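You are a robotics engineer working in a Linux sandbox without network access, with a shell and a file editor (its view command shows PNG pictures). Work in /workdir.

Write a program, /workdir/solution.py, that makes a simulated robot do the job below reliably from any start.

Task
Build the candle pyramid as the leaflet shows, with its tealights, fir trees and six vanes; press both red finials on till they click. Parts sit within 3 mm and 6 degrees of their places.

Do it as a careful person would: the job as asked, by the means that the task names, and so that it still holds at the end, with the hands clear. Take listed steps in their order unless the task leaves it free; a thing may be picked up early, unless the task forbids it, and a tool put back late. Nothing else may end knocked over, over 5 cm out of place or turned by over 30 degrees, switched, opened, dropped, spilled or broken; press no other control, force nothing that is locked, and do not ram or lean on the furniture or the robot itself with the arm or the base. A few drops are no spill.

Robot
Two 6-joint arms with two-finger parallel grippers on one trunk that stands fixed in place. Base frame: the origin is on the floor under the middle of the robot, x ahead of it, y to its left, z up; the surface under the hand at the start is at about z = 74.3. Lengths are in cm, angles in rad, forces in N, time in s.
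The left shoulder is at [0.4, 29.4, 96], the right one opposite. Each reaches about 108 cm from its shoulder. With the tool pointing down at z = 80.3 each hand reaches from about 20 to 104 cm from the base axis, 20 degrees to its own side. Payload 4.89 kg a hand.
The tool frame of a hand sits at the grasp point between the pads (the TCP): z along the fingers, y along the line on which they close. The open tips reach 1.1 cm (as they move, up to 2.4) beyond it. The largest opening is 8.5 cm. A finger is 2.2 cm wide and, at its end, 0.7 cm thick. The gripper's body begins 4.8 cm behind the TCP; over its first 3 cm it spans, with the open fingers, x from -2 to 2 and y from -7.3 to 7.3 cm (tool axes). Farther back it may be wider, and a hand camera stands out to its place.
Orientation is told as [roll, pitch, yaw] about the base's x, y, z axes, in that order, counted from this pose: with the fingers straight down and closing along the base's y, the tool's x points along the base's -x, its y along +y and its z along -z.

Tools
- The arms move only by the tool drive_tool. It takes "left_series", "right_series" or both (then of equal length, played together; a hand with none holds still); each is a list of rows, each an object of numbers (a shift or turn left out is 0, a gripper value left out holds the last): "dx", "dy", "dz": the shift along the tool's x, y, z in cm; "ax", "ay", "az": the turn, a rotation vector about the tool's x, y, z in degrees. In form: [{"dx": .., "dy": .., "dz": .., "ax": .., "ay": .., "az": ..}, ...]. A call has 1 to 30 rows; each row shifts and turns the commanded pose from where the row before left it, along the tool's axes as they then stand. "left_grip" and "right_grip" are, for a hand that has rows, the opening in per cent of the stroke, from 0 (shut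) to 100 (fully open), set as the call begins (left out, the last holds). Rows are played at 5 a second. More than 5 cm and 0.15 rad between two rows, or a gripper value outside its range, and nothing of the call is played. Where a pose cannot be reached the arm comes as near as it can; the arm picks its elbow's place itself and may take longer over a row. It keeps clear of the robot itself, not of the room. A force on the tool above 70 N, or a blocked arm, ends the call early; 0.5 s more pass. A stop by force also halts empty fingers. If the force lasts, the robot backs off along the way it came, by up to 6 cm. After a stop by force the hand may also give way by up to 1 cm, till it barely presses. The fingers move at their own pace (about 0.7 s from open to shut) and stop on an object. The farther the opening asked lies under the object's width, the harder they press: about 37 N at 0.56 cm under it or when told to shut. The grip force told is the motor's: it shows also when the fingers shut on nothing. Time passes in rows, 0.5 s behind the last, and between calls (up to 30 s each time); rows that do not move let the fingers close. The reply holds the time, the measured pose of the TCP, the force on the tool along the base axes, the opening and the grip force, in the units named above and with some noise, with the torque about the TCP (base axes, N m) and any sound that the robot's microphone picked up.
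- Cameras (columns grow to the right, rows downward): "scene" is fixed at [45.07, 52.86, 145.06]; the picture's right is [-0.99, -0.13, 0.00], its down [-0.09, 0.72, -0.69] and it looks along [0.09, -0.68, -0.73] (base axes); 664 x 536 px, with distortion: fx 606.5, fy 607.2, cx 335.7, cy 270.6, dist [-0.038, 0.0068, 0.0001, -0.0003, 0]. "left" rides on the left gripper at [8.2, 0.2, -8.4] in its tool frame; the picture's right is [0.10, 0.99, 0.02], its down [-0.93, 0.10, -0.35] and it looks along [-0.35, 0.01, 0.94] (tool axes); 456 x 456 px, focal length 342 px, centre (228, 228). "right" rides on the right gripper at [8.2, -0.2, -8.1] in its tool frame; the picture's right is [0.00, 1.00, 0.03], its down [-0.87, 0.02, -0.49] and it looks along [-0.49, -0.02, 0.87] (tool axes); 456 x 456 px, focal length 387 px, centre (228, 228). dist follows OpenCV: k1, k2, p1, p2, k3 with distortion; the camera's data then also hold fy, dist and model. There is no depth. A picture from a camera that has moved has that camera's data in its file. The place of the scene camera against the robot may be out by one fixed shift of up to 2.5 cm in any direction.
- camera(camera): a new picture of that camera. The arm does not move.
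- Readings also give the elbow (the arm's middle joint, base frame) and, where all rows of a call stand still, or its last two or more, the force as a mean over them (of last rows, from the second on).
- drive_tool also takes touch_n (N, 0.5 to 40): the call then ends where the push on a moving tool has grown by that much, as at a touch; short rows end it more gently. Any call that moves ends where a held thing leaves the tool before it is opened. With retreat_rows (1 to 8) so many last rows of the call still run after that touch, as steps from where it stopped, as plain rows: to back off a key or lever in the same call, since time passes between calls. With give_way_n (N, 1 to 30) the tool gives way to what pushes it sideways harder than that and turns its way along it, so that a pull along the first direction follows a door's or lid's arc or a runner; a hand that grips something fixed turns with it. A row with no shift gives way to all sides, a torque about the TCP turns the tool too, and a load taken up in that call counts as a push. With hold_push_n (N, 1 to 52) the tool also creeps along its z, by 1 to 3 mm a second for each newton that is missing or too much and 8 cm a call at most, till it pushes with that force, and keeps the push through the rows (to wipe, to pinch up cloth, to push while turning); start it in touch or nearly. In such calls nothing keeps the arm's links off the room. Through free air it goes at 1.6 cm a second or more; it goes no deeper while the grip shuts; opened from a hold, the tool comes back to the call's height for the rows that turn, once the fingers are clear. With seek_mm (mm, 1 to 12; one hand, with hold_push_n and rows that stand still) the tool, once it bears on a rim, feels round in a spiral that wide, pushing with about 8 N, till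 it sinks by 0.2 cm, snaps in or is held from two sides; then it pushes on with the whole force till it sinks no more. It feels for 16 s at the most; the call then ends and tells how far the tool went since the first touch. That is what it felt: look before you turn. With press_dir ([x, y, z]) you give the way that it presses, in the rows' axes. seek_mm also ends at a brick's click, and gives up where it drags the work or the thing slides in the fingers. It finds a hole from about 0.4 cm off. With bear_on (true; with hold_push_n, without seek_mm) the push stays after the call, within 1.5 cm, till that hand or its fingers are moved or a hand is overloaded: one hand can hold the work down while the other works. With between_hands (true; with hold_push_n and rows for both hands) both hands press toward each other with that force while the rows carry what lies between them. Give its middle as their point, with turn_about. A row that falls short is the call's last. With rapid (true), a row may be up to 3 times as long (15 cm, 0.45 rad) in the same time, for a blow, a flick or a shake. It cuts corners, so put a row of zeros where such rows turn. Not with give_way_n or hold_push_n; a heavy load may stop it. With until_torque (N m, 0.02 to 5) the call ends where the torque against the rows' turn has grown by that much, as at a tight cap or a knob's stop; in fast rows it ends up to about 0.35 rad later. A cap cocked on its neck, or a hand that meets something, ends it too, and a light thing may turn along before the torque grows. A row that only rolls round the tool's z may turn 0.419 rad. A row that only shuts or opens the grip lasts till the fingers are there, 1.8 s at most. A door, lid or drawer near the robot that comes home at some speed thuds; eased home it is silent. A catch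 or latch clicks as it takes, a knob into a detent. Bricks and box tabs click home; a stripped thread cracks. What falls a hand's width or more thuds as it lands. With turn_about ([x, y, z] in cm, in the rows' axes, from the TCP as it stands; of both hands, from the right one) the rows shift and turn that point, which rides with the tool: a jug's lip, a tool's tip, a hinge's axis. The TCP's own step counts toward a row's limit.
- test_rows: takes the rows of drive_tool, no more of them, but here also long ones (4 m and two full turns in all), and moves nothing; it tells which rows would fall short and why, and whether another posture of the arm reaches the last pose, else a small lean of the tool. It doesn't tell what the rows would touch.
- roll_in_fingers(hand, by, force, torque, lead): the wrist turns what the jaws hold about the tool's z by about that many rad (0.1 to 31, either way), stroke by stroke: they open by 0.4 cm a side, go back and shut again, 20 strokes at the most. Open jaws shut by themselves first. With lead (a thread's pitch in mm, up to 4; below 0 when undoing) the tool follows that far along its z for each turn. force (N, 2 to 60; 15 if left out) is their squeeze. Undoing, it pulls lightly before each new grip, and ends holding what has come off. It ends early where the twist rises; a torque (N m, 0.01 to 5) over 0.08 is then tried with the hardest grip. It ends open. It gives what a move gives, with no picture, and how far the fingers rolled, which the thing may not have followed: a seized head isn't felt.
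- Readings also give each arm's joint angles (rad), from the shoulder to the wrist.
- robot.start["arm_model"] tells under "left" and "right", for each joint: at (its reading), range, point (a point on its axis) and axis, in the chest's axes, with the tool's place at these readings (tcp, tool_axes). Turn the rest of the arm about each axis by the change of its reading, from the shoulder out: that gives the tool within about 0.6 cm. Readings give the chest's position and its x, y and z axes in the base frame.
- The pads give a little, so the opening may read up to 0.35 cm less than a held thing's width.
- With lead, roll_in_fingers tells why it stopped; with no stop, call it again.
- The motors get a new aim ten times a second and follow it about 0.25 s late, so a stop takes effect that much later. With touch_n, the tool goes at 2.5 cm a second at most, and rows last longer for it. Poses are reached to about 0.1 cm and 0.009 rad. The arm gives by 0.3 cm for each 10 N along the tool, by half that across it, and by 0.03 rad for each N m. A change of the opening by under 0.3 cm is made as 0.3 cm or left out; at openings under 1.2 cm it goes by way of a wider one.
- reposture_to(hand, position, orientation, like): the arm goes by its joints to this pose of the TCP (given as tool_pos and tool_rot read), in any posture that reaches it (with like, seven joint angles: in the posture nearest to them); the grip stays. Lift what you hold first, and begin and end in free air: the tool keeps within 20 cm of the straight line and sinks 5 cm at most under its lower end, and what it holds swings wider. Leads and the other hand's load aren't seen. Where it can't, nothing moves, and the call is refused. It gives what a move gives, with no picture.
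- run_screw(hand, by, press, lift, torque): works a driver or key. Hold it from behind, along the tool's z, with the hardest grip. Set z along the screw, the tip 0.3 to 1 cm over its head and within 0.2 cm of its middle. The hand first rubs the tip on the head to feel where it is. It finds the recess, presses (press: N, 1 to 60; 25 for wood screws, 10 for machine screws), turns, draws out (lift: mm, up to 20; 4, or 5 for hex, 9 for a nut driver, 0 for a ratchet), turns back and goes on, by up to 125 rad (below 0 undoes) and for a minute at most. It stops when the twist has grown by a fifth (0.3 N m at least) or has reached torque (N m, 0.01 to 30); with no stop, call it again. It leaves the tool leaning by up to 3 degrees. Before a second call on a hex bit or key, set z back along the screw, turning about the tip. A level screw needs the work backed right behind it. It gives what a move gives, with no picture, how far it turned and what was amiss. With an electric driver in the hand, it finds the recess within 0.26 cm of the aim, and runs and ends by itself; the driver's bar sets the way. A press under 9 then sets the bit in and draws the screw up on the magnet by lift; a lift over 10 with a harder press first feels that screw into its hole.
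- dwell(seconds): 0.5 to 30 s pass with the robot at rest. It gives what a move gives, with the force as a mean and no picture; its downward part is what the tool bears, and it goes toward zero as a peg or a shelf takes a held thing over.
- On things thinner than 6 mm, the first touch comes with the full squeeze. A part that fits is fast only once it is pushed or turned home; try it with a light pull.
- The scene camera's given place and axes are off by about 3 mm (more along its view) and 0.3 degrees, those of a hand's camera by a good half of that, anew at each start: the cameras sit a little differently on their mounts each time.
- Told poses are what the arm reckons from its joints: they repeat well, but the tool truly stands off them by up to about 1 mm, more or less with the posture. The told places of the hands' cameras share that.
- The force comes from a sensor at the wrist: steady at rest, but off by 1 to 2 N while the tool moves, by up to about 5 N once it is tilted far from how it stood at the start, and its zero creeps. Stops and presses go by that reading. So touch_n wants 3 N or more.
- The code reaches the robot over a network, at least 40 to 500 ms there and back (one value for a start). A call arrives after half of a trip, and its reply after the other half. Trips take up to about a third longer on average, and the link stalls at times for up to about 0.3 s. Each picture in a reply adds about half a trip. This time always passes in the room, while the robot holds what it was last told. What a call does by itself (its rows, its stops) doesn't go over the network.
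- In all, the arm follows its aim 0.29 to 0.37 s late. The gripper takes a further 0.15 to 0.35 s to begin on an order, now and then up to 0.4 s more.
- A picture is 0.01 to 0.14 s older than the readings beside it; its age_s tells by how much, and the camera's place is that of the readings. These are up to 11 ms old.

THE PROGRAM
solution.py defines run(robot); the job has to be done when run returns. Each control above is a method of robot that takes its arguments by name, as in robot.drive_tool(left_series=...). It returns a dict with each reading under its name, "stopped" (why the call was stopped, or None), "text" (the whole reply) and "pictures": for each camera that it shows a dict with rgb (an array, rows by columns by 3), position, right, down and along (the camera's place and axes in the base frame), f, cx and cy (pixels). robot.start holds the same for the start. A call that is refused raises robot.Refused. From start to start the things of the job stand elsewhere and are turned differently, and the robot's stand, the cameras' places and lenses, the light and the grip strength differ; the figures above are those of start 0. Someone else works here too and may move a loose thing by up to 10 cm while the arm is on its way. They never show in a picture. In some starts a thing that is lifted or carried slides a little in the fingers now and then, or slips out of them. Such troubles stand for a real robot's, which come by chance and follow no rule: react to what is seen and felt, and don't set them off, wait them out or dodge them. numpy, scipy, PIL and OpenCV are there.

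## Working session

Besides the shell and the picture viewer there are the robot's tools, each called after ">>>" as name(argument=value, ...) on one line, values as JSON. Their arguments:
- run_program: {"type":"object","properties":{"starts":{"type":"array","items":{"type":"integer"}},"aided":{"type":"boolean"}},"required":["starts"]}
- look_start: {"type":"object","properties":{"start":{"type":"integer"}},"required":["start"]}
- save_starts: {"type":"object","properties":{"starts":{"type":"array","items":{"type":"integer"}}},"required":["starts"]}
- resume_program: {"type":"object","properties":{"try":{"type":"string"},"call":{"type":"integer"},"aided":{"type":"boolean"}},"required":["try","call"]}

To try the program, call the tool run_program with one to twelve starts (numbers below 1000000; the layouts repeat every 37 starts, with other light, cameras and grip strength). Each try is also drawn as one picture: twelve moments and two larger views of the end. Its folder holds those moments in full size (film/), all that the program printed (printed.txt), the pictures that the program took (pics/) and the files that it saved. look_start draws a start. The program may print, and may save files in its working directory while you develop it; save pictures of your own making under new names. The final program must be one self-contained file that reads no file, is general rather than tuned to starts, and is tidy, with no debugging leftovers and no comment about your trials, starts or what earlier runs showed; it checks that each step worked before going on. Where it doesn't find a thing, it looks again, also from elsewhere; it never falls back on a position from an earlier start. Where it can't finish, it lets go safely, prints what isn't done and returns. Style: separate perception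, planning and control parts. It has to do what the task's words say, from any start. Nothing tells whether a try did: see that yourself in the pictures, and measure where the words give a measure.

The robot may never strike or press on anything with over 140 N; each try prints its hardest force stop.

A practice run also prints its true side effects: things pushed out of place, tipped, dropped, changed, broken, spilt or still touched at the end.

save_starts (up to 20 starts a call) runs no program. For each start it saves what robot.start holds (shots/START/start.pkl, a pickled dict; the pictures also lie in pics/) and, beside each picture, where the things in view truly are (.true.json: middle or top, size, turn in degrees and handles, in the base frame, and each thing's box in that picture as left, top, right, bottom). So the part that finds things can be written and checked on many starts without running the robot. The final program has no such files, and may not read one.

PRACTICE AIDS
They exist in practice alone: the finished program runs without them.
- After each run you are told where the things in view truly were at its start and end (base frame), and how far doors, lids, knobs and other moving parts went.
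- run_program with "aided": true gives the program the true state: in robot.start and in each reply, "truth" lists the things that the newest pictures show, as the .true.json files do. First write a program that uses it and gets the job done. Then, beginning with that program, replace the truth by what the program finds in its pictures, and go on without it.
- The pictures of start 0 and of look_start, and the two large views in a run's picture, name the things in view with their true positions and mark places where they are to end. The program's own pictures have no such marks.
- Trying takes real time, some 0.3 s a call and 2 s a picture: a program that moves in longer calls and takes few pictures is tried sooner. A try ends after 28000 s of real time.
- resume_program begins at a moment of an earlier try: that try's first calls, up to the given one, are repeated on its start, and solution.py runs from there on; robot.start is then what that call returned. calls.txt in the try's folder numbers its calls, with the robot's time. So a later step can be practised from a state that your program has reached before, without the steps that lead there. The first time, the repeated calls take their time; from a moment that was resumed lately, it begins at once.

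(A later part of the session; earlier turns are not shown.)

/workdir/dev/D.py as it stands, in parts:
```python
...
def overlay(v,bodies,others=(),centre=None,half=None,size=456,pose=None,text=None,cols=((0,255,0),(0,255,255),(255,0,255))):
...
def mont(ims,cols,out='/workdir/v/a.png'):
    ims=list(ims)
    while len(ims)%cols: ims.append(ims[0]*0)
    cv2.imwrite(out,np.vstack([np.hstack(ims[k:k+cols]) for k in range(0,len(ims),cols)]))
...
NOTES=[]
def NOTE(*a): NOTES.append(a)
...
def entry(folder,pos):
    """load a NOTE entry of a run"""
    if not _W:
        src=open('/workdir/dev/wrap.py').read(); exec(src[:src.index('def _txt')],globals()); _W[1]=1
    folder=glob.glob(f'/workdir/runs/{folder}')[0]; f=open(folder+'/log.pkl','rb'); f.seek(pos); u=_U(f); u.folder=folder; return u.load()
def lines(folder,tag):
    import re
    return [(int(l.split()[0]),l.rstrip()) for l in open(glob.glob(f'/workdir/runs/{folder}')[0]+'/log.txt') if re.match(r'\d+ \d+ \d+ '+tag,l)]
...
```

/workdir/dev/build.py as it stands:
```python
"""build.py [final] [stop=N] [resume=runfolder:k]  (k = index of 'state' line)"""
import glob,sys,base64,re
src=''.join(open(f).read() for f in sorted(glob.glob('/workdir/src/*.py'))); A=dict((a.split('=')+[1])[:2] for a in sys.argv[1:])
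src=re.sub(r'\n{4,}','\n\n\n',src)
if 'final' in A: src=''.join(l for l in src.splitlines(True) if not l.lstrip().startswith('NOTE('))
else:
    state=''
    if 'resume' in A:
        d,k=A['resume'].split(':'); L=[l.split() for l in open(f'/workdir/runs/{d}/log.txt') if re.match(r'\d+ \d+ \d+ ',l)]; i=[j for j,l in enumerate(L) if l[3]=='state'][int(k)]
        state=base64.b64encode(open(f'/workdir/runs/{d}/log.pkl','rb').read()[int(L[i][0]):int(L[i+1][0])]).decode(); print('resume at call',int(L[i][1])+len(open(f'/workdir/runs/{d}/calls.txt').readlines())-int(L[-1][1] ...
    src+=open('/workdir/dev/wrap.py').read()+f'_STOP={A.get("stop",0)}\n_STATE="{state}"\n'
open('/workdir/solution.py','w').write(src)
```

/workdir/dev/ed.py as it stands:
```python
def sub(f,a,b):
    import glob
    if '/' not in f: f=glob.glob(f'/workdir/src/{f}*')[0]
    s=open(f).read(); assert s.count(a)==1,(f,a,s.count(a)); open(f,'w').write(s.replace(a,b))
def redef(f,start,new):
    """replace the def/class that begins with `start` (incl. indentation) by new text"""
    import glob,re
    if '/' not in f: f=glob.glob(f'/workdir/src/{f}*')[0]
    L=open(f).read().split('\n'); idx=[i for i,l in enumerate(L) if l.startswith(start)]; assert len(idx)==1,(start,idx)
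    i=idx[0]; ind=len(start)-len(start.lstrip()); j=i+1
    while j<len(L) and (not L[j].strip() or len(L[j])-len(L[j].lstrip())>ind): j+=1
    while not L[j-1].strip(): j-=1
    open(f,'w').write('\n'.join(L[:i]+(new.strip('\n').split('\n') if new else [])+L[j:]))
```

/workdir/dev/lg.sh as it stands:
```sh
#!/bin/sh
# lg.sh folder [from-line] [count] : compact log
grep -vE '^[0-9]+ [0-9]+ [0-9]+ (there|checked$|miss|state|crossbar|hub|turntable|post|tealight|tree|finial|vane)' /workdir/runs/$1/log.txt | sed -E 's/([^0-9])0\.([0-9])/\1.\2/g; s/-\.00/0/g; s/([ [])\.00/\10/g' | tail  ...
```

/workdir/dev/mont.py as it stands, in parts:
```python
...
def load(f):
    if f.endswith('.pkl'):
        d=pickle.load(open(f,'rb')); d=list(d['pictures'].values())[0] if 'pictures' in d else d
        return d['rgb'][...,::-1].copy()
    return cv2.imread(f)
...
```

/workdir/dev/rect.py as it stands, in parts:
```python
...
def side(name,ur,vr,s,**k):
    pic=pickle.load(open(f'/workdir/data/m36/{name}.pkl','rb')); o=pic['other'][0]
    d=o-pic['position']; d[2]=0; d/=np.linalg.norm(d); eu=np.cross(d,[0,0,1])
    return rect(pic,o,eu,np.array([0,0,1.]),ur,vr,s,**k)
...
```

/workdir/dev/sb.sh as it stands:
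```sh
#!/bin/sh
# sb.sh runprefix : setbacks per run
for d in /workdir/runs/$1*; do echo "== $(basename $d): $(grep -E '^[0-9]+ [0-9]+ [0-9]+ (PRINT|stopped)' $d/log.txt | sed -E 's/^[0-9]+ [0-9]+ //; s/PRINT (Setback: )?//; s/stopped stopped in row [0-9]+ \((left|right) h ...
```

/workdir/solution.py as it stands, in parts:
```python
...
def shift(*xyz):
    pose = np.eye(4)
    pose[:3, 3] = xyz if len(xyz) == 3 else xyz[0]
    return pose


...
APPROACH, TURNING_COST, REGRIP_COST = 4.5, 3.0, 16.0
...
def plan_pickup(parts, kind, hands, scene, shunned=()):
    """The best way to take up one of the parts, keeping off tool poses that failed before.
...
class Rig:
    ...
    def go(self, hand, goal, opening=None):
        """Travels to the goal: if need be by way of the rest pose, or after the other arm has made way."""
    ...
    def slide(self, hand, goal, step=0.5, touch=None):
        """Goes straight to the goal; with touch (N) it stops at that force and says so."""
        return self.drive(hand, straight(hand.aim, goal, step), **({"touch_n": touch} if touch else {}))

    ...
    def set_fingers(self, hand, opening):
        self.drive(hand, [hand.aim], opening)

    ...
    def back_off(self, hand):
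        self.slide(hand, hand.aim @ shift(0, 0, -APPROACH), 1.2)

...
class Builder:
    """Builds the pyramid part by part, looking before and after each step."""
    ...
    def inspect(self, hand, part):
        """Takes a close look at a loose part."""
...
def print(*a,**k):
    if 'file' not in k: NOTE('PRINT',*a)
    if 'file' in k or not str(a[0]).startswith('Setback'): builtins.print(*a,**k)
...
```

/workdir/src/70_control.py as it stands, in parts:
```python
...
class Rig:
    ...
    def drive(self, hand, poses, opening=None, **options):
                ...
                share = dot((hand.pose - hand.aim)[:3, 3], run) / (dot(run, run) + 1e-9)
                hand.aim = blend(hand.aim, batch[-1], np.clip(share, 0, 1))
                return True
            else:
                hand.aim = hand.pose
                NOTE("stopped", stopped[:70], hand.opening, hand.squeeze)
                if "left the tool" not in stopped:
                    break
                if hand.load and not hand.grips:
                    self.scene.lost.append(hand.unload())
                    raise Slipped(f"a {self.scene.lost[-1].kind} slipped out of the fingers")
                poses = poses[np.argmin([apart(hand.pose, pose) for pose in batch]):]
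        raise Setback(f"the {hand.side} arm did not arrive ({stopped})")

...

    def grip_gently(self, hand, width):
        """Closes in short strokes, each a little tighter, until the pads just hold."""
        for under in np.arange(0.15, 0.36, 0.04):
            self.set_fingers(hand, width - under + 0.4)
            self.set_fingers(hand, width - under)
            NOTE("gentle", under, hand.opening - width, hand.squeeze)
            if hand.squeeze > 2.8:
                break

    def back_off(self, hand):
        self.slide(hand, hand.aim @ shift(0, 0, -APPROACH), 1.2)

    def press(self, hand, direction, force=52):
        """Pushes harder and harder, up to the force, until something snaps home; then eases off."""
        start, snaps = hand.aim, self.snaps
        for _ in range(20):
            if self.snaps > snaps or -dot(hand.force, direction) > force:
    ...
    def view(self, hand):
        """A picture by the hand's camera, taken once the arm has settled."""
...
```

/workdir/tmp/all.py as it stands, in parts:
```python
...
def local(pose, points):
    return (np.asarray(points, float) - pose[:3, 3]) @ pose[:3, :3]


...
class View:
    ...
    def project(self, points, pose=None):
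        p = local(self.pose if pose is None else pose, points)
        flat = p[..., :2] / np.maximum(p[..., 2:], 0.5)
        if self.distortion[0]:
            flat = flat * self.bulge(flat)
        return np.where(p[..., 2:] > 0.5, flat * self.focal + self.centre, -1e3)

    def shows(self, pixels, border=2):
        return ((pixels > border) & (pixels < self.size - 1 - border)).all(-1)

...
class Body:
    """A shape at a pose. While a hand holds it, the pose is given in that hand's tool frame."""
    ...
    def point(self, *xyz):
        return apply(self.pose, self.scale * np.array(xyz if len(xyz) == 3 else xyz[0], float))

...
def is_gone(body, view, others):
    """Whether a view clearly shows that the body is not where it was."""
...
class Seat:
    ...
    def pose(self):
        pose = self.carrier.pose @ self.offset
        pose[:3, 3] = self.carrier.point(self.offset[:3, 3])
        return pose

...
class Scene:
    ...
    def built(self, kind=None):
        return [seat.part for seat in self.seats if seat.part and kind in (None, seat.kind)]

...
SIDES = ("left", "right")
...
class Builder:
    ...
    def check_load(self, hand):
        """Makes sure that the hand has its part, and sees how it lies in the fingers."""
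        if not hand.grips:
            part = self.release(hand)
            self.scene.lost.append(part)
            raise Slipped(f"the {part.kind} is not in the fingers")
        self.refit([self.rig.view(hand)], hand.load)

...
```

```bash
cd /workdir; dev/sb.sh 024 8; dev/lg.sh 024_start26 1 34 | cut -c1-130; grep -E "^(4[0-9]|5[0-9]) " runs/024_start26/raw.txt | cut -c1-200 | tail -9
```

```text
== 024_start21: 872 the finial needs another grip.|1423 : the held thing left the tool 0.00 38.40|1423 a vane slipped out of the fingers.|1752 The pyramid is built.|
== 024_start22: 1696 The pyramid is built.|
== 024_start23: 1584 The pyramid is built.|
== 024_start26: 137 : the held thing left the tool 3.48 0.00|137 a tealight slipped out of the fingers.|196 : the held thing left the tool 3.44 0.10|196 a tealight slipped out of the fingers.|263 : the held thing left the tool 3.44 0.00|280 the grip missed.|327 : the held thing left the tool 3.40 0.00|340 the tealight is not in the fingers.|
== 024_start27: 288 : the held thing left the tool 3.63 3.50|699 the crossbar is not over its place.|1422 no way to take up a vane.|1422 no way to take up a vane.|1422 no way to take up a vane.|1422 no way to take up a vane.|1422 no way to take up a vane.|1422 no way to take up a vane.|
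== 024_start28: 1009 the vane does not sit in its place.|1114 the vane is not over its place.|1127 the vane is not over its place.|1230 the place of the vane is not seen.|1266 the vane is not over its place.|1280 the place of the vane is not seen.|1334 a vane is not where it was.|1428 the place of the vane is not seen.|
== 024_start29: 1346 : the held thing left the tool 0.86 0.70|1351 the grip missed.|1363 the grip missed.|1375 the grip missed.|1388 the grip missed.|1401 the grip missed.|1413 the grip missed.|1530 the grip missed.|
== 024_start32: 110 : the held thing left the tool 3.76 2.40|845 the finial needs another grip.|1644 The pyramid is built.|
0 50 86 calibrated .53
13975 50 86 collected {}
72578 56 115 inspected tealight .66 .91 .17
79974 56 115 pickup tealight right 4.24 3.66 .17 [50.83 -14.62 77.45]
88397 63 132 gentle .15 -.06 1.90
88554 65 136 gentle .19 -.35 20.40
88711 65 136 gripped False 3.66 3.31 20.40 [-.30 -.30 1.20]
88945 66 137 stopped stopped in row 1 (right hand): the held thing left the tool; the comma 3.48 0
89061 66 137 PRINT Setback: a tealight slipped out of the fingers.
89326 77 153 collected {}
98491 83 170 inspected tealight .63 .91 .66
105885 83 170 pickup tealight left 4.63 3.66 .66 [50.67 6.04 77.45]
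114294 90 187 gentle .15 -.11 .60
114451 92 191 gentle .19 -.11 1.70
114608 94 195 gentle .23 -.37 20.70
114765 94 195 gripped False 3.66 3.29 20.70 [-.30 -.90 1.20]
114999 95 196 stopped stopped in row 1 (left hand): the held thing left the tool; the comman 3.44 .10
115115 95 196 PRINT Setback: a tealight slipped out of the fingers.
115380 108 215 collected {}
124542 116 237 inspected tealight .63 1.60 .53
131938 116 237 pickup tealight right 5.10 3.66 .53 [52.40 -1.57 77.50]
140351 123 254 gentle .15 -.11 1.80
140508 125 258 gentle .19 -.11 1.50
140665 127 263 stopped stopped in row 1 (right hand): the held thing left the tool; the comma 3.44 0
140781 128 264 gentle .23 -.22 0
140938 130 268 gentle .27 -.22 .30
141095 132 272 gentle .31 -.35 0
141252 134 276 gentle .35 -.35 .10
141409 134 276 gripped False 3.66 3.31 .10 [-.10 .10 0]
141643 136 280 PRINT Setback: the grip missed.
141693 142 294 inspected tealight .26 .50 .61
149089 142 294 pickup tealight right 5.11 3.66 .61 [50.71 -14.36 77.45]
157852 149 314 gentle .15 -.11 .50
158009 151 318 gentle .19 -.14 1.10
41 66.7 {'right_series': 10} [] {}
44 71.3 {'right_series': 9} [] {}
47 79.4 {'right_series': 26} [] {}
50 85.6 {'right_series': 16} [] {}
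52 110.0 {'right_series': 12} [] {}
55 115.4 {'right_series': 13} [] {}
58 122.5 {'right_series': 15, 'right_grip': 54.83413734833341} [] {}
```

```bash
cd /workdir; for d in runs/020* runs/021* runs/022* runs/024*; do echo "$(basename $d | sed s/_start/:/) $(grep -E ' (gentle|pickup tealight)' $d/log.txt | head -16 | awk '$4=="pickup"{printf " |%s", substr($6,1,1)} $4=="gentle"{printf " %d/%d/%.0f", $5*100+.5, -$6*100+.5, $7*10}')"; done; grep -vE " (there|checked|miss)" runs/019_start24/log.txt | tail -n +12 | cut -d' ' -f4- | head -40 | tr '\n' '|' | cut -c1-1500
```

```text
020:14  |r 15/8/8 19/8/41 |r |r 15/5/27 19/8/57 |r 15/5/29 |l 15/8/12 19/8/41
020:17  |l 15/10/18 19/10/27 23/10/34 |r 15/10/15 19/10/26 23/10/35 |r 15/3/14 19/3/24 23/3/39 |r 15/10/25 19/10/38
020:24  |l 15/8/24 19/8/55 |l 15/8/29 |l 15/8/50 |l 15/8/26 19/8/52
020:5  |r 15/3/36 |l 15/3/40 |l 15/7/55 |r 15/7/62
021:10  |l 15/15/24 19/8/8 23/15/46 |r 15/5/55 |r 15/8/1 19/15/37 |l 15/8/20 19/8/42
021:11  |l 15/6/65 |l 15/11/14 19/11/54 |l 15/6/33 |l 15/6/57
021:13  |l 15/11/28 19/11/14 23/11/45 |l 15/11/16 19/16/47 |r 15/6/45 |l 15/11/26 19/11/52
021:25  |l 15/7/5 19/7/22 23/7/57 |l 15/3/18 19/7/32 |l 15/7/28 19/7/29 |r 15/3/14 19/3/27 23/3/41 |l 15/11/2
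021:6  |l 15/6/33 |r 15/9/18 19/9/46 |l 15/9/31 |r 15/6/27 19/6/44
021:7  |r 15/5/8 19/5/52 |r 15/5/20 19/5/56 |l 15/5/61 |r 15/5/30
021:8  |l 15/6/13 19/10/34 |r 15/6/25 19/6/49 |r 15/6/14 19/6/39 |l 15/6/14 19/10/43
021:9  |r 15/6/23 19/6/30 |r 15/11/19 19/11/24 23/11/31 |l 15/6/22 19/6/27 23/6/38 |r 15/6/9 19/6/21 23/6/42
022:11  |l 15/11/37 |l 15/6/39 |l 15/6/27 19/6/61 |l 15/6/23 19/6/59
022:16  |r 15/11/21 19/11/15 23/14/46 |r 15/14/36 |l 15/11/26 19/14/49 |r 15/11/33
022:18  |r 15/9/13 19/9/45 |l 15/9/4 19/9/48 |l 15/5/30 |r 15/5/41
022:19  |l 15/10/18 19/10/42 |r 15/6/28 19/6/41 |r 15/10/5 19/10/36 |r 15/10/2 19/10/42
022:20  |r 15/12/29 |l 15/5/35 |r 15/8/21 19/8/45 |r 15/5/28 19/5/46
022:25  |l 15/3/9 19/7/33 |l 15/3/28 19/-72/5 23/3/34 |r 15/3/6 19/7/70 |l 15/7/25 19/7/28 23/7/50
022:6  |l 15/6/21 19/9/28 23/12/52 |r 15/9/26 19/9/46 |l |r 15/6/10 19/9/45 |r 15/9/14 19/9/37
022:7  |r 15/5/20 19/5/55 |r 15/5/33 |l 15/10/48 |r 15/10/33
024:21  |l 15/5/32 |l 15/12/23 19/12/40 |l 15/12/11 19/12/28 23/12/47 |l 15/5/23 19/5/36
024:22  |l 15/5/54 |l 15/5/27 19/5/52 |l 15/5/17 19/5/59 |l 15/9/9 19/9/48
024:23  |l 15/7/10 19/7/19 23/7/61 |l 15/7/13 19/7/26 23/7/62 |r 15/5/13 19/-78/2 23/7/57 |r 15/7/11 19/7/23 23/7/57
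024:26  |r 15/6/19 19/35/204 |l 15/11/6 19/11/17 23/37/207 |r 15/11/18 19/11/15 23/22/0 27/22/3 31/35/0 35/35/1 |r 15/11/5
024:27  |l 15/9/1 19/11/27 23/11/33 |l 15/9/19 19/9/35 |r 15/9/2 19/9/30 |l 15/4/14 19/9/28 23/9/42
024:28  |r 15/9/38 |r 15/12/12 19/12/43 |r 15/9/41 |r 15/4/21 19/9/47
024:29  |l 15/8/24 19/8/55 |l 15/4/28 19/4/55 |r 15/4/38 |l 15/4/20 19/4/51
024:32  |l 15/2/6 19/6/53 |r 15/10/0 19/10/24 23/10/29 |r 15/10/3 19/10/20 23/10/29 |l 15/10/0 19/10/22 23/10/38
inspected tealight 0.57 0.74 0.70|inspected tealight 0.52 0.16 0.98|inspected tealight 0.59 0.32 1.19|inspected tealight 0.61 0.50 0.24|stopped stopped in row 1 (left hand): the held thing left the tool; the comman 4.12 0.10|end 33.75|
```

```bash
cd /workdir; cat runs/019_start24/printed.txt | cut -c1-900; tail -32 runs/019_start24/solution.py | grep -v _STATE | tail -26; grep -B1 -A2 "gripped False 3" runs/018_start24/log.txt | grep -E "gripped|stopped" | head -8 | cut -d' ' -f3- | cut -c1-110; for d in runs/01[3-8]*; do grep -h "gripped False 3" $d/log.txt 2>/dev/null | head -4 | awk '{printf "%d/%d ", ($6-$7)*100+.5, $8}'; echo -n "| "; done
```

```text
left run 0.31 off 0 0:+0.28>-0.03/0.0 0.06:+0.28>+0.00/0.0 0.12:+0.17>-0.03/2.0 0.18:+0.11>-0.08/5.8 0.24:+0.08>-0.08/15.2 0.3:+0.00>-0.08/16.8 0.36:+0.00>-0.45/0.1
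left run 1.25 off 0 0:+1.23>-0.03/0.1 0.06:+1.15>-0.03/0.0 0.12:+1.15>-0.08/1.2 0.18:+1.09>-0.11/4.9 0.24:+1.04>-0.11/7.0 0.3:+0.92>-0.36/40.9 0.36:+0.92>-0.36/0.4
left run 0.31 off 0.2 0:+0.31>+0.03/0.0 0.06:+0.25>-0.08/0.1 0.12:+0.25>-0.08/0.4 0.18:+0.11>-0.11/3.3 0.24:+0.08>-0.11/6.0 0.3:+0.03>+0.28/0.1
left run 0.6 off 0.2 0:+0.56>+0.03/0.1 0.06:+0.56>-0.03/0.1 0.12:+0.45>-0.11/2.0 0.18:+0.39>-0.11/1.0 0.24:+0.39>-0.11/4.8 0.3:+0.36>-0.20/14.7 0.36:+0.25>-0.20/11.0 0.44:+0.17>-0.20/15.3 0.52:+0.11>-0.53/0.1
    if 'file' not in k: NOTE('PRINT',*a)
    if 'file' in k or not str(a[0]).startswith('Setback'): builtins.print(*a,**k)
_run=run
def run(robot):
    _F.update(robot=_Robot(robot),log=open('log.txt','w'),pkl=open('log.pkl','wb'),raw=open('raw.txt','w'))
        Builder.__init__=lambda s,r: s.__dict__.update(b.__dict__); Builder.survey=lambda s:None; b.rig.__dict__.setdefault("snaps",0)
    try: _run(_F['robot'])
    except KeyboardInterrupt: pass
    except Exception: print(traceback.format_exc()[-900:])
    NOTE('end',time.process_time())
_STOP=0
_n=[0]
def _take(self,kind):
    rig, scene = self.rig, self.scene
    while True:
        parts=[part for part in scene.loose if part.kind == kind]
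        if not parts: raise KeyboardInterrupt
        plan = plan_pickup(parts, kind, rig.hands, scene); self.inspect(plan.hand, plan.part); plan = plan_pickup([plan.part], kind, rig.hands, scene)
        hand=plan.hand; w=plan.grasp.width
        rig.go(hand, plan.tool @ shift(0, 0, -APPROACH), plan.grasp.opening)
        off=[0,0,0.2,0.2][_n[0]]; rig.slide(hand, plan.tool@shift(0,off,0), 0.4, 4); out=[]; run=[.31,1.25,.31,.6][_n[0]]
        for s in (0,.06,.12,.18,.24,.3,.36,.44,.52):
            rig.set_fingers(hand,w+1.6); rig.set_fingers(hand,w-s+run); a=hand.opening; rig.set_fingers(hand,w-s); out.append(f'{s}:{a-w:+.2f}>{hand.opening-w:+.2f}/{hand.squeeze}')
            if s>.2 and hand.squeeze<1: break
        builtins.print(hand.side,'run',run,'off',off,' '.join(out)); rig.set_fingers(hand,w+1); rig.back_off(hand); scene.loose.remove(plan.part); _n[0]+=1
Builder.take_up=_take
106 stopped stopped in row 1 (left hand): the held thing left the tool; the comman 3.44 0.10
107 gripped False 3.64 3.44 0.00 [0.20 -0.20 -0.40]
133 stopped stopped in row 1 (left hand): the held thing left the tool; the comman 3.36 0.60
134 gripped False 3.64 3.36 0.10 [0.10 0.80 -0.40]
162 gripped False 3.64 3.47 7.60 [0.00 1.20 -0.50]
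222 gripped False 3.64 3.36 0.10 [0.30 1.00 -0.10]
245 gripped False 3.64 3.53 8.00 [0.10 1.20 0.10]
335 gripped False 3.64 3.44 0.00 [0.30 1.40 -0.40]
4/7 4/9 4/6 4/5 | 9/7 9/7 9/8 9/7 | | | 9/7 9/7 14/6 9/7 | 8/9 23/0 8/9 19/3 | 9/6 9/8 9/7 9/7 | 9/9 12/6 9/9 12/8 | 7/8 7/9 7/7 7/5 | 9/7 4/6 4/6 9/5 | 20/0 28/0 17/7 28/0 | 4/9 4/9 7/8 7/8 | 
```

```bash
cd /workdir; python dev/build.py; cat >> solution.py <<'EOF'
def _take(self,kind):
    rig, scene = self.rig, self.scene
    while True:
        parts=[part for part in scene.loose if part.kind == kind]
        if not parts: raise KeyboardInterrupt
        plan = plan_pickup(parts, kind, rig.hands, scene); self.inspect(plan.hand, plan.part); plan = plan_pickup([plan.part], kind, rig.hands, scene)
        hand=plan.hand; w=plan.grasp.width
        rig.go(hand, plan.tool @ shift(0, 0, -APPROACH), 0); rig.set_fingers(hand,0); full=hand.squeeze; rig.set_fingers(hand,plan.grasp.opening)
        rig.slide(hand, plan.tool, 0.4, 4); out=[]; top=0
        for s in np.arange(.07,.36,.02):
            rig.set_fingers(hand,w-s+.4); rig.set_fingers(hand,w-s); out.append(f'{hand.squeeze}')
            if hand.squeeze>13 or top>1.4 and hand.squeeze<.3 and hand.opening<w-.17: break
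            top=max(top,hand.squeeze)
        builtins.print(hand.side[0],'full',full,'last',round(s,2),' '.join(out)); rig.set_fingers(hand,w+1); rig.back_off(hand); scene.loose.remove(plan.part)
Builder.take_up=_take
EOF
python - <<'EOF'
import json,glob
for n in (26,17,9,24):
    for f in glob.glob(f'/workdir/shots/{n}/pics/*scene.true.json'):
        j=json.load(open(f)); print(n,[(t['name'][:9],t['size']) for t in (j if isinstance(j,list) else j['things']) if 'cross' in t['name'] or 'teal' in t['name']][-2:])
EOF
```

```text
26 [('red teali', [3.6, 3.6, 1.6]), ('brown cro', [21.8, 2.5, 1.1])]
17 [('red teali', [3.5, 3.5, 1.6]), ('brown cro', [21.1, 2.4, 1.1])]
9 [('red teali', [3.6, 3.6, 1.6]), ('brown cro', [21.7, 2.5, 1.1])]
24 [('red teali', [3.6, 3.6, 1.6]), ('brown cro', [21.6, 2.5, 1.1])]
```

>>> run_program(starts=[26,17,63])

```text
start 26: the program ran to its end; ended at 393 s after 188 calls; force stops 0; side effects: py light1 broken; py light2 broken; py light3 broken; picture: runs/025_start26/film.png
truly, at the start (base frame, cm): red tealight middle [50.6, 6.1, 75.1], turned 88.0 degrees; red tealight middle [52.4, -1.6, 75.1], turned -25.0 degrees; red tealight middle [50.8, -7.4, 75.1], turned -98.0 degrees; red tealight middle [50.8, -14.6, 75.1], turned -9.0 degrees; turntable with spindle middle [70.1, 13.2, 84.4], turned -97.0 degrees; green fir tree middle [56.8, 10.2, 77.4], turned 170.0 degrees; green fir tree middle [59.2, 13.7, 77.4], turned -166.0 degrees; green fir tree middle [65.8, 28.4, 77.4], turned -112.0 degrees; turned post middle [68.6, 22.6, 82.0], turned -30.0 degrees; turned post middle [70.5, 29.9, 82.0], turned 50.0 degrees; brown crossbar middle [44.1, -7.3, 75.7], turned -92.0 degrees; slotted vane hub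 middle [68.4, -36.9, 76.3], turned -64.0 degrees; wooden vane middle [39.6, -23.1, 74.9], turned -13.0 degrees; wooden vane middle [44.2, -46.7, 74.3], turned -43.0 degrees; wooden vane middle [53.1, -26.3, 75.6], turned -112.0 degrees; wooden vane middle [47.0, -35.6, 75.2], turned -41.0 degrees
truly, at the end (base frame, cm): red tealight middle [50.6, 6.1, 75.1], turned 88.0 degrees; red tealight middle [52.4, -1.6, 75.1], turned -25.0 degrees; red tealight middle [50.8, -7.4, 75.1], turned -98.0 degrees; red tealight middle [50.8, -14.6, 75.1], turned -9.0 degrees; turntable with spindle middle [70.1, 13.2, 84.4], turned -97.0 degrees; green fir tree middle [56.8, 10.2, 77.4], turned 170.0 degrees; green fir tree middle [59.2, 13.7, 77.4], turned -166.0 degrees; green fir tree middle [65.8, 28.4, 77.4], turned -112.0 degrees; brown crossbar middle [44.1, -7.3, 75.7], turned -92.0 degrees; slotted vane hub middle [68.4, -36.9, 76.3], turned -64.0 degrees; wooden vane middle [39.6, -23.1, 74.9], turned -13.0 degrees; wooden vane middle [44.2, -46.7, 74.3], turned -42.0 degrees; wooden vane middle [53.1, -26.3, 75.6], turned -112.0 degrees; wooden vane middle [47.0, -35.7, 75.1], turned -41.0 degrees; wooden vane middle [57.9, -26.2, 76.0], turned -97.0 degrees; wooden vane middle [56.9, -41.0, 75.4], turned -34.0 degrees
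r full 21.8 last 0.23 0.0 0.3 1.4 0.3 1.8 2.2 2.8 0.8 0.1
r full 21.6 last 0.21 0.2 0.1 2.1 0.7 1.5 2.4 2.8 0.0
l full 21.9 last 0.33 0.0 0.2 1.5 0.6 1.8 2.5 2.7 1.2 0.4 1.3 2.1 2.3 2.3 0.0
r full 21.7 last 0.21 0.1 0.1 1.2 0.6 2.1 2.5 2.7 0.0

start 17: the program ran to its end; ended at 385 s after 224 calls; force stops 0; side effects: none; picture: runs/025_start17/film.png
truly, at the start (base frame, cm): red tealight middle [68.8, 12.9, 75.8], turned -43.0 degrees; red tealight middle [71.0, -1.8, 75.8], turned -26.0 degrees; red tealight middle [70.6, -7.5, 75.8], turned -19.0 degrees; red tealight middle [72.5, -12.0, 75.8], turned -82.0 degrees; turntable with spindle middle [86.0, 17.6, 84.8], turned -84.0 degrees; green fir tree middle [75.8, 16.0, 78.0], turned -13.0 degrees; green fir tree middle [75.1, 19.3, 78.1], turned -84.0 degrees; green fir tree middle [81.5, 37.8, 77.2], turned -122.0 degrees; turned post middle [85.2, 25.9, 82.6], turned -131.0 degrees; turned post middle [84.6, 31.4, 82.6], turned -84.0 degrees; brown crossbar middle [65.7, -6.1, 76.4], turned 100.0 degrees; slotted vane hub middle [90.9, -21.1, 77.0], turned -84.0 degrees; wooden vane middle [67.7, -26.8, 76.1], turned 110.0 degrees; wooden vane middle [61.6, -26.3, 75.2], turned 65.0 degrees; wooden vane middle [75.5, -23.1, 76.7], turned -84.0 degrees; wooden vane middle [76.7, -45.4, 75.2], turned 158.0 degrees
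truly, at the end (base frame, cm): red tealight middle [68.8, 13.0, 75.8], turned -43.0 degrees; red tealight middle [71.0, -1.7, 75.8], turned -26.0 degrees; red tealight middle [70.5, -7.5, 75.8], turned -19.0 degrees; red tealight middle [72.7, -12.3, 75.8], turned -81.0 degrees; turntable with spindle middle [86.0, 17.6, 84.8], turned -84.0 degrees; green fir tree middle [75.8, 16.0, 78.0], turned -13.0 degrees; green fir tree middle [75.1, 19.3, 78.1], turned -84.0 degrees; green fir tree middle [81.5, 37.8, 77.2], turned -122.0 degrees; turned post middle [85.2, 25.9, 82.6], turned -131.0 degrees; turned post middle [84.6, 31.4, 82.6], turned -84.0 degrees; brown crossbar middle [65.7, -6.1, 76.4], turned 100.0 degrees; slotted vane hub middle [90.9, -21.1, 77.0], turned -84.0 degrees; wooden vane middle [67.7, -26.8, 76.1], turned 110.0 degrees; wooden vane middle [61.6, -26.3, 75.2], turned 65.0 degrees; wooden vane middle [75.5, -23.1, 76.7], turned -84.0 degrees; wooden vane middle [76.7, -45.4, 75.2], turned 158.0 degrees
l full 29.7 last 0.35 0.1 0.2 1.5 0.4 2.1 3.6 3.4 3.2 3.6 5.0 5.5 6.8 7.0 6.9 7.2
r full 29.7 last 0.35 0.6 0.2 2.7 0.7 2.5 3.6 3.3 3.6 3.6 5.4 7.2 6.8 7.3 7.3 7.2
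r full 28.8 last 0.35 0.2 0.0 2.9 0.5 2.0 3.8 3.7 3.7 3.1 4.6 6.1 7.1 7.0 7.0 7.3
r full 28.7 last 0.35 0.0 0.0 0.0 2.0 2.7 3.5 4.0 3.5 4.0 5.0 5.8 7.1 7.1 7.1 7.1

start 63: the program ran to its end; ended at 396 s after 226 calls; force stops 0; side effects: none; picture: runs/025_start63/film.png
truly, at the start (base frame, cm): red tealight middle [50.6, 6.1, 75.1], turned 88.0 degrees; red tealight middle [52.4, -1.6, 75.1], turned -25.0 degrees; red tealight middle [50.8, -14.6, 75.1], turned -9.0 degrees; turntable with spindle middle [70.1, 13.2, 84.4], turned -97.0 degrees; green fir tree middle [56.8, 10.2, 77.4], turned 170.0 degrees; green fir tree middle [59.2, 13.7, 77.4], turned -166.0 degrees; green fir tree middle [65.8, 28.4, 77.4], turned -112.0 degrees; turned post middle [68.6, 22.6, 82.0], turned -30.0 degrees; turned post middle [70.5, 29.9, 82.0], turned 50.0 degrees; brown crossbar middle [44.1, -7.3, 75.7], turned -92.0 degrees; slotted vane hub middle [68.4, -36.9, 76.3], turned -64.0 degrees; wooden vane middle [39.6, -22.9, 74.9], turned -11.0 degrees; wooden vane middle [44.4, -47.2, 74.4], turned -51.0 degrees; wooden vane middle [52.3, -26.1, 75.4], turned -119.0 degrees; wooden vane middle [47.0, -35.5, 75.2], turned -41.0 degrees; wooden vane middle [57.9, -26.2, 76.0], turned -97.0 degrees
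truly, at the end (base frame, cm): red tealight middle [50.6, 6.1, 75.1], turned 88.0 degrees; red tealight middle [52.4, -1.6, 75.1], turned -25.0 degrees; red tealight middle [50.8, -7.4, 75.1], turned -98.0 degrees; red tealight middle [50.8, -14.6, 75.1], turned -9.0 degrees; turntable with spindle middle [70.1, 13.2, 84.4], turned -97.0 degrees; green fir tree middle [56.8, 10.2, 77.4], turned 170.0 degrees; green fir tree middle [59.2, 13.7, 77.4], turned -166.0 degrees; green fir tree middle [65.8, 28.4, 77.4], turned -112.0 degrees; turned post middle [68.6, 22.6, 82.0], turned -30.0 degrees; turned post middle [70.5, 29.9, 82.0], turned 50.0 degrees; brown crossbar middle [44.1, -7.3, 75.7], turned -92.0 degrees; wooden vane middle [39.6, -22.9, 74.9], turned -11.0 degrees; wooden vane middle [44.4, -47.2, 74.4], turned -51.0 degrees; wooden vane middle [52.3, -26.1, 75.4], turned -119.0 degrees; wooden vane middle [47.0, -35.6, 75.2], turned -41.0 degrees; red finial middle [47.0, 21.4, 75.2], turned -81.0 degrees
r full 17.2 last 0.35 0.1 0.1 0.0 0.1 1.3 2.2 2.1 2.1 2.1 2.3 3.4 4.5 4.9 5.5 4.1
r full 18.0 last 0.35 0.0 1.2 0.0 1.6 2.3 1.7 2.2 1.8 2.8 2.6 3.9 4.7 3.9 4.7 4.0
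l full 17.7 last 0.35 0.5 0.1 1.4 0.5 1.0 1.6 2.4 2.0 2.8 2.4 2.2 3.7 4.3 4.1 4.3
r full 16.2 last 0.35 1.0 0.3 1.6 1.0 1.7 1.7 2.0 1.9 3.1 4.3 5.3 3.8 4.0 4.2 5.7
```

```bash
cd /workdir/dev && cat > e.py <<'EOF'
from ed import *
redef('70','    def grip_gently(','''
    def grip_gently(self, hand, width):
        """Closes in short strokes, each a little tighter, until the pads just hold."""
        for under in np.arange(0.13, 0.3, 0.02):
            self.set_fingers(hand, width - under + 0.4)
            self.set_fingers(hand, width - under)
            first = hand.squeeze
            self.slide(hand, hand.aim)
            NOTE("gentle", under, first, hand.squeeze)
            if min(first, hand.squeeze) > 1.05:
                break

    def holds(self, hand):
        """Whether the hand still has its part. A gentle grip hardly shows in the readings, so there it looks."""
        return hand.grips or hand.load.kind == "tealight" and not is_gone(hand.load, self.view(hand), [])
''')
sub('70','if hand.load and not hand.grips:','if hand.load and not self.holds(hand):')
sub('80','''        if not hand.grips:
            part = self.release''','''        if not self.rig.holds(hand):
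            part = self.release''')
EOF
python e.py; cat > t.py <<'EOF'
from D import *
for R in ('024_start21','024_start27','023_start6'):
    L=[p for p,l in lines(R,'refit tealight') if 'base' not in l]; C=[p for p,l in lines(R,'checked')]
    for p,c in list(zip(L,C))[:3]:
        e=entry(R,p); b=e[3][0]; NOTES.clear(); v=entry(R,c)[2]
        b2=Body(b.shape,b.pose,b.scale,v.camera)
        print(is_gone(b,e[2][0],[]),is_gone(b2,v,[]),[np.round(a[2:],2).tolist() for a in NOTES])
EOF
OMP_NUM_THREADS=1 python t.py; cd ..; dev/lg.sh 024_start28 1 5000 | grep -E "placed|PRINT|turning|stopped|pyramid" | sed -n 9,34p | cut -c1-110
```

```text
False True [[2.15, 0.96, 0.7], [2.15, 0.12, 0.07]]
False True [[2.15, 0.97, 0.66], [2.15, 0.51, 0.08]]
False True [[2.15, 0.91, 0.57], [2.15, 0.07, 0.06]]
False True [[2.2, 0.9, 0.65], [2.2, 0.13, 0.08]]
False True [[2.2, 0.93, 0.68], [2.2, 0.08, 0.07]]
False True [[2.17, 0.98, 0.68], [2.17, 0.06, 0.06]]
False True [[2.15, 0.97, 0.73], [2.15, 0.16, 0.07]]
False True [[2.15, 0.99, 0.66], [2.15, 0.32, 0.06]]
False True [[2.15, 0.86, 0.58], [2.15, 0.07, 0.05]]
753605 344 580 placed post [0 0 -.03] [.17 -.16 0]
835189 375 628 placed post [-.05 .02 -.01] [.18 .08 0]
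934645 429 721 placed crossbar [0 0 0] [-.31 -.02 .14]
1016719 466 783 placed finial [.03 0 .03] [-.32 -1.21 0]
1099498 506 849 placed finial [.03 -.02 .03] [-.32 -1.10 0]
1181379 538 904 placed hub [-.05 -.07 -.08] [.08 .12 0]
1288718 591 996 placed vane [.20 0 .14] [1.42 -2.69 9.86]
1305689 600 1009 PRINT Setback: the vane does not sit in its place.
1375089 661 1114 PRINT Setback: the vane is not over its place.
1383977 672 1127 PRINT Setback: the vane is not over its place.
1401100 688 1148 placed vane [.11 0 .11] [.12 1.97 0]
1500498 734 1230 PRINT Setback: the place of the vane is not seen.
1500566 747 1248 pyramid .42 .07
1512356 758 1266 PRINT Setback: the vane is not over its place.
1521244 769 1280 PRINT Setback: the place of the vane is not seen.
1521312 782 1300 pyramid .43 .06
1543318 804 1334 PRINT Setback: a vane is not where it was.
1610855 861 1428 PRINT Setback: the place of the vane is not seen.
1610923 874 1445 pyramid .45 .09
1622499 887 1472 PRINT Setback: the place of the vane is not seen.
1622567 900 1490 pyramid .46 .02
1634143 913 1519 PRINT Setback: the place of the vane is not seen.
1634211 926 1536 pyramid .45 .02
1672184 958 1590 PRINT Setback: no place to hand the vane over.
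1672249 958 1590 PRINT Setback: no place to hand the vane over.
1672314 958 1590 PRINT Stopped: no place to hand the vane over. Not done: 5 x vane.
```

```bash
cd /workdir; dev/lg.sh 024_start28 1 5000 | awk '$3>=904 && $3<=1010' | cut -c1-150; dev/lg.sh 024_start28 1 5000 | awk '$3>=1095 && $3<=1150' | cut -c1-150; grep -E "^(57[5-9]|58[0-9]|59[01]) " runs/024_start28/raw.txt | cut -c1-110
```

```text
1173542 538 904 refit hub .46 [.06 -.06 .04] [.09 .30 -2.38] turntable .52 [-.05 -.02 .07] [.14 -.02 -.09]
1181379 538 904 placed hub [-.05 -.07 -.08] [.08 .12 0]
1222815 544 916 inspected vane .65 .09 2.96
1230205 544 916 pickup vane right 2.99 1.07 2.96 [51.80 -33.00 78.54]
1240298 550 927 gripped False 1.07 1.12 58.40 [-1.30 0 1.00]
1240532 552 929 refit vane .56 [.01 .02 .03] [.31 -.99 .09]
1247163 561 943 refit vane .46 [-.04 .05 .03] [-.28 .65 -.05]
1255637 567 951 refit vane .52 [0 -.03 .01] [1.09 .07 -.12]
1264796 570 958 gripped False .23 .29 70.00 [.70 .60 .20]
1265030 573 962 refit vane .57 [-.01 .05 .06] [1.70 1.15 -1.74]
1271660 585 986 refit vane .44 [-.05 -.01 .01] [-.78 -1.05 1.90] hub .55 [-.03 -.02 -.03] [.15 -.10 .01]
1280664 587 992 felt False 1.46 -.02 [1.50 -3.70 1.10]
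1280896 591 996 refit vane .22 [.20 -.34 .03] [.97 -.23 1.64] hub .48 [.09 -.04 .02] [-2.14 -1.62 2.63]
1288718 591 996 placed vane [.20 0 .14] [1.42 -2.69 9.86]
1288963 600 1009 refit hub .44 [-.01 -.08 -.02] [-.02 .09 .17]
1297374 600 1009 inspected vane .13 1.44 7.73
1305689 600 1009 PRINT Setback: the vane does not sit in its place.
1366266 660 1111 refit vane .42 [-.02 0 .03] [-.42 -.78 1.56] hub .48 [.01 .04 .01] [1.17 -.80 13.54]
1375089 661 1114 PRINT Setback: the vane is not over its place.
1375154 671 1125 refit vane .38 [.02 -.02 .03] [-2.19 -.54 -.46] hub .44 [-.03 .02 .01] [.61 -.58 15.87]
1383977 672 1127 PRINT Setback: the vane is not over its place.
1384042 682 1138 refit vane .44 [-.02 .02 -.03] [2.20 .39 .76] hub .42 [.02 0 -.01] [-.08 .29 .65]
1393046 684 1145 felt False 1.62 .02 [2.70 -3.50 3.30]
1393278 688 1148 refit vane .54 [.12 -.23 -.04] [.99 3.02 -4.46] hub .34 [-.02 -.05 -.02] [-1.06 1.40 -5.12]
1401100 688 1148 placed vane [.11 0 .11] [.12 1.97 0]
575 967.6 {'right_series': 20} [] {}
577 975.5 {'left_series': 28} [] {}
578 976.5 {'left_series': 1, 'touch_n': 4} [] {}
581 980.5 {'right_series': 11} [] {}
584 986.0 {'right_series': 18} [] {}
586 989.2 {'left_series': 3, 'touch_n': 4} [] {}
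587 992.5 {'left_series': 13, 'touch_n': 4} [] {}
588 993.9 {'left_series': 1, 'left_grip': 14.705882352941176} [] {}
589 995.5 {'left_series': 4} [] {}
```

```bash
cd /workdir/dev && cat > t.py <<'EOF'
from D import *
R='024_start28'; T=[]
for p in (1173542,1271660,1280896):
    e=entry(R,p)
    T+=[overlay(v,[b for b in e[5] if b.kind in('post','finial','crossbar')],size=330,text=v.name) for v in e[2]]
e=entry(R,1297374); T+=[overlay(v,[b for b in e[8] if b.kind in('post','finial','crossbar')],size=330,text=v.name) for v in e[5][:1]]
mont(T,4)
EOF
OMP_NUM_THREADS=1 python t.py
```

```text
(no output)
```

View /workdir/v/a.png

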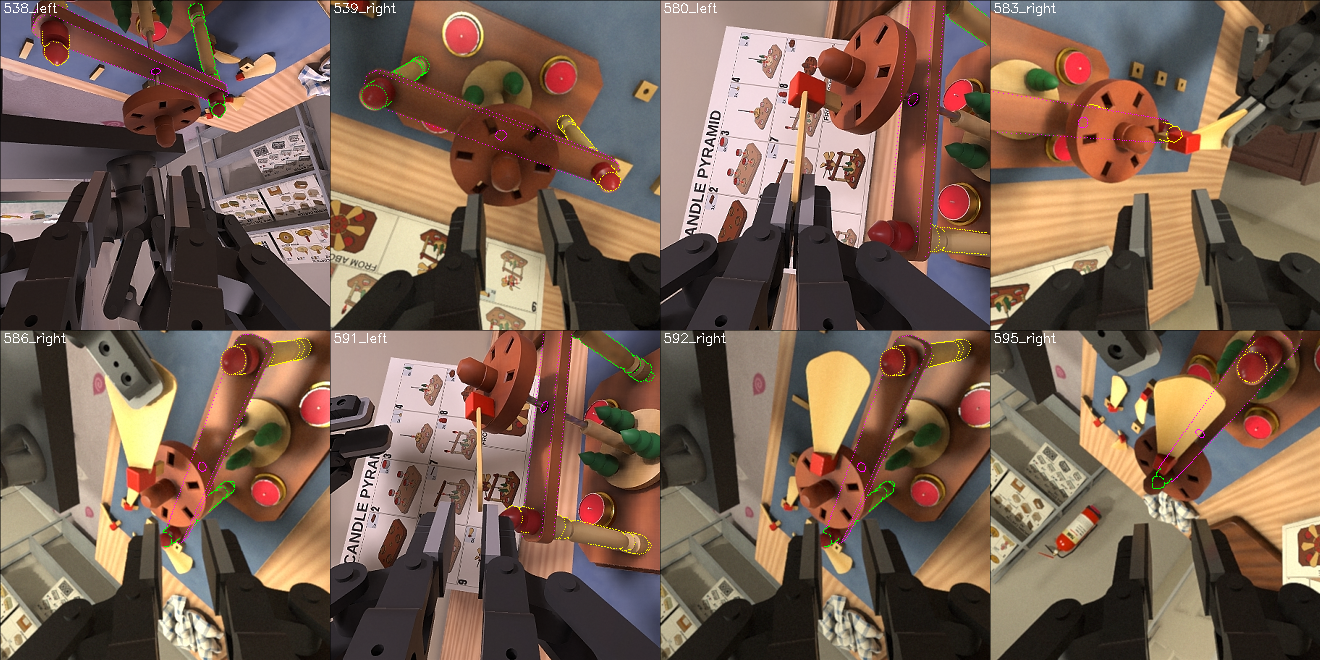

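```bash
cd /workdir/dev && cat > t.py <<'EOF'
from D import *
R='024_start28'; T=[]; B=entry(R,[p for p,_ in lines(R,'state') if p<1222815][-1])[1]; sc=B.scene
V=entry(R,1173542)[2]+entry(R,1222815)[5]+[v for p in (1240532,1247163,1255637,1265030,1271660) for v in entry(R,p)[2]]
seen=set()
for v in V:
    if v.name in seen: continue
    seen.add(v.name)
    print(v.name,*[(local(sc.base.pose,v.tools[s][:3,3]).round(0),(sc.base.pose[:3,:3].T@v.tools[s][:3,2]).round(1)) for s in SIDES])
    if 540<int(v.name[:3])<579 and v.shows(v.project(sc.base.point(-9.6,0,10))): T.append(overlay(v,[b for b in sc.built() if b.kind in('post','finial','crossbar')],size=330,text=v.name))
mont(T,4)
EOF
OMP_NUM_THREADS=1 python t.py | sed 's/array//g'; grep -E "^(5[4-7][0-9]) " ../runs/024_start28/raw.txt | cut -c1-60 | tr '\n' ' ' | sed "s/_series'//g; s/ \[\] {}//g"
```

```text
538_left (([-9.,  6., 27.]), ([ 0.5, -0.5, -0.7])) (([ 0., -0., 25.]), ([ 0., -0., -1.]))
539_right (([-9.,  6., 27.]), ([ 0.5, -0.5, -0.7])) (([-0., -0., 25.]), ([-0., -0., -1.]))
542_right (([-9.,  6., 27.]), ([ 0.5, -0.5, -0.7])) (([15., -7., 10.]), ([ 0.3,  0.3, -0.9]))
545_right (([-9.,  6., 27.]), ([ 0.5, -0.5, -0.7])) (([17.,  2.,  8.]), ([ 0. , -0.6, -0.8]))
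553_right (([-9.,  6., 27.]), ([ 0.5, -0.5, -0.7])) (([16., -4.,  6.]), ([-0.1, -0. , -1. ]))
556_right (([-9.,  6., 27.]), ([ 0.5, -0.5, -0.7])) (([-25.,  -9.,   9.]), ([ 0.1,  0.8, -0.6]))
559_left (([-32.,  -2.,  19.]), ([ 0.6, -0.3, -0.7])) (([-25.,  -9.,   9.]), ([ 0.1,  0.8, -0.6]))
562_left (([-37., -16.,  17.]), ([ 0.8,  0.3, -0.5])) (([-25.,  -9.,   9.]), ([ 0.1,  0.8, -0.6]))
567_right (([-19.,  -3.,  18.]), ([-0.1, -0.3, -0.9])) (([-25.,  -9.,   9.]), ([ 0.1,  0.8, -0.6]))
568_left (([-19.,  -3.,  18.]), ([-0.1, -0.3, -0.9])) (([-25.,  -9.,   9.]), ([ 0.1,  0.8, -0.6]))
574_left (([-19.,  -5.,  13.]), ([-0.1, -0.3, -0.9])) (([-25., -13.,  12.]), ([ 0.1,  0.8, -0.6]))
580_left (([-9., -3., 22.]), ([ 0.6,  0.7, -0.3])) (([ 37., -13.,  35.]), ([ 0.,  0., -1.]))
583_right (([-9., -3., 22.]), ([ 0.6,  0.7, -0.3])) (([ 4.,  3., 26.]), ([-0.7, -0.3, -0.7]))
586_right (([-9., -3., 22.]), ([ 0.6,  0.7, -0.3])) (([-4.,  6., 26.]), ([ 0.2, -0.6, -0.8]))
540 911.2 {'right: 8} 543 916.2 {'right: 15} 546 920.3 {'right: 8, 'right_grip': 25.5425535297170 548 923.4 {'right: 8, 'touch_n': 4} 549 925.0 {'right: 4, 'touch_n': 4} 550 926.6 {'right: 1, 'right_grip': 3.18961235324645 551 928.6 {'right: 6} 554 934.8 {'right: 15} 557 938.3 {'left: 8} 560 942.8 {'left: 13} 563 946.6 {'right: 3} 565 950.6 {'left: 14, 'left_grip': 14.51409724070831 568 955.5 {'left: 8, 'touch_n': 4} 569 956.9 {'left: 3, 'touch_n': 4} 570 958.5 {'left: 1, 'left_grip': 0.0} 571 960.0 {'right: 1, 'right_grip': 23.7647058823529 572 961.6 {'right: 4} 575 967.6 {'right: 20} 577 975.5 {'left: 28} 578 976.5 {'left: 1, 'touch_n': 4} 
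```

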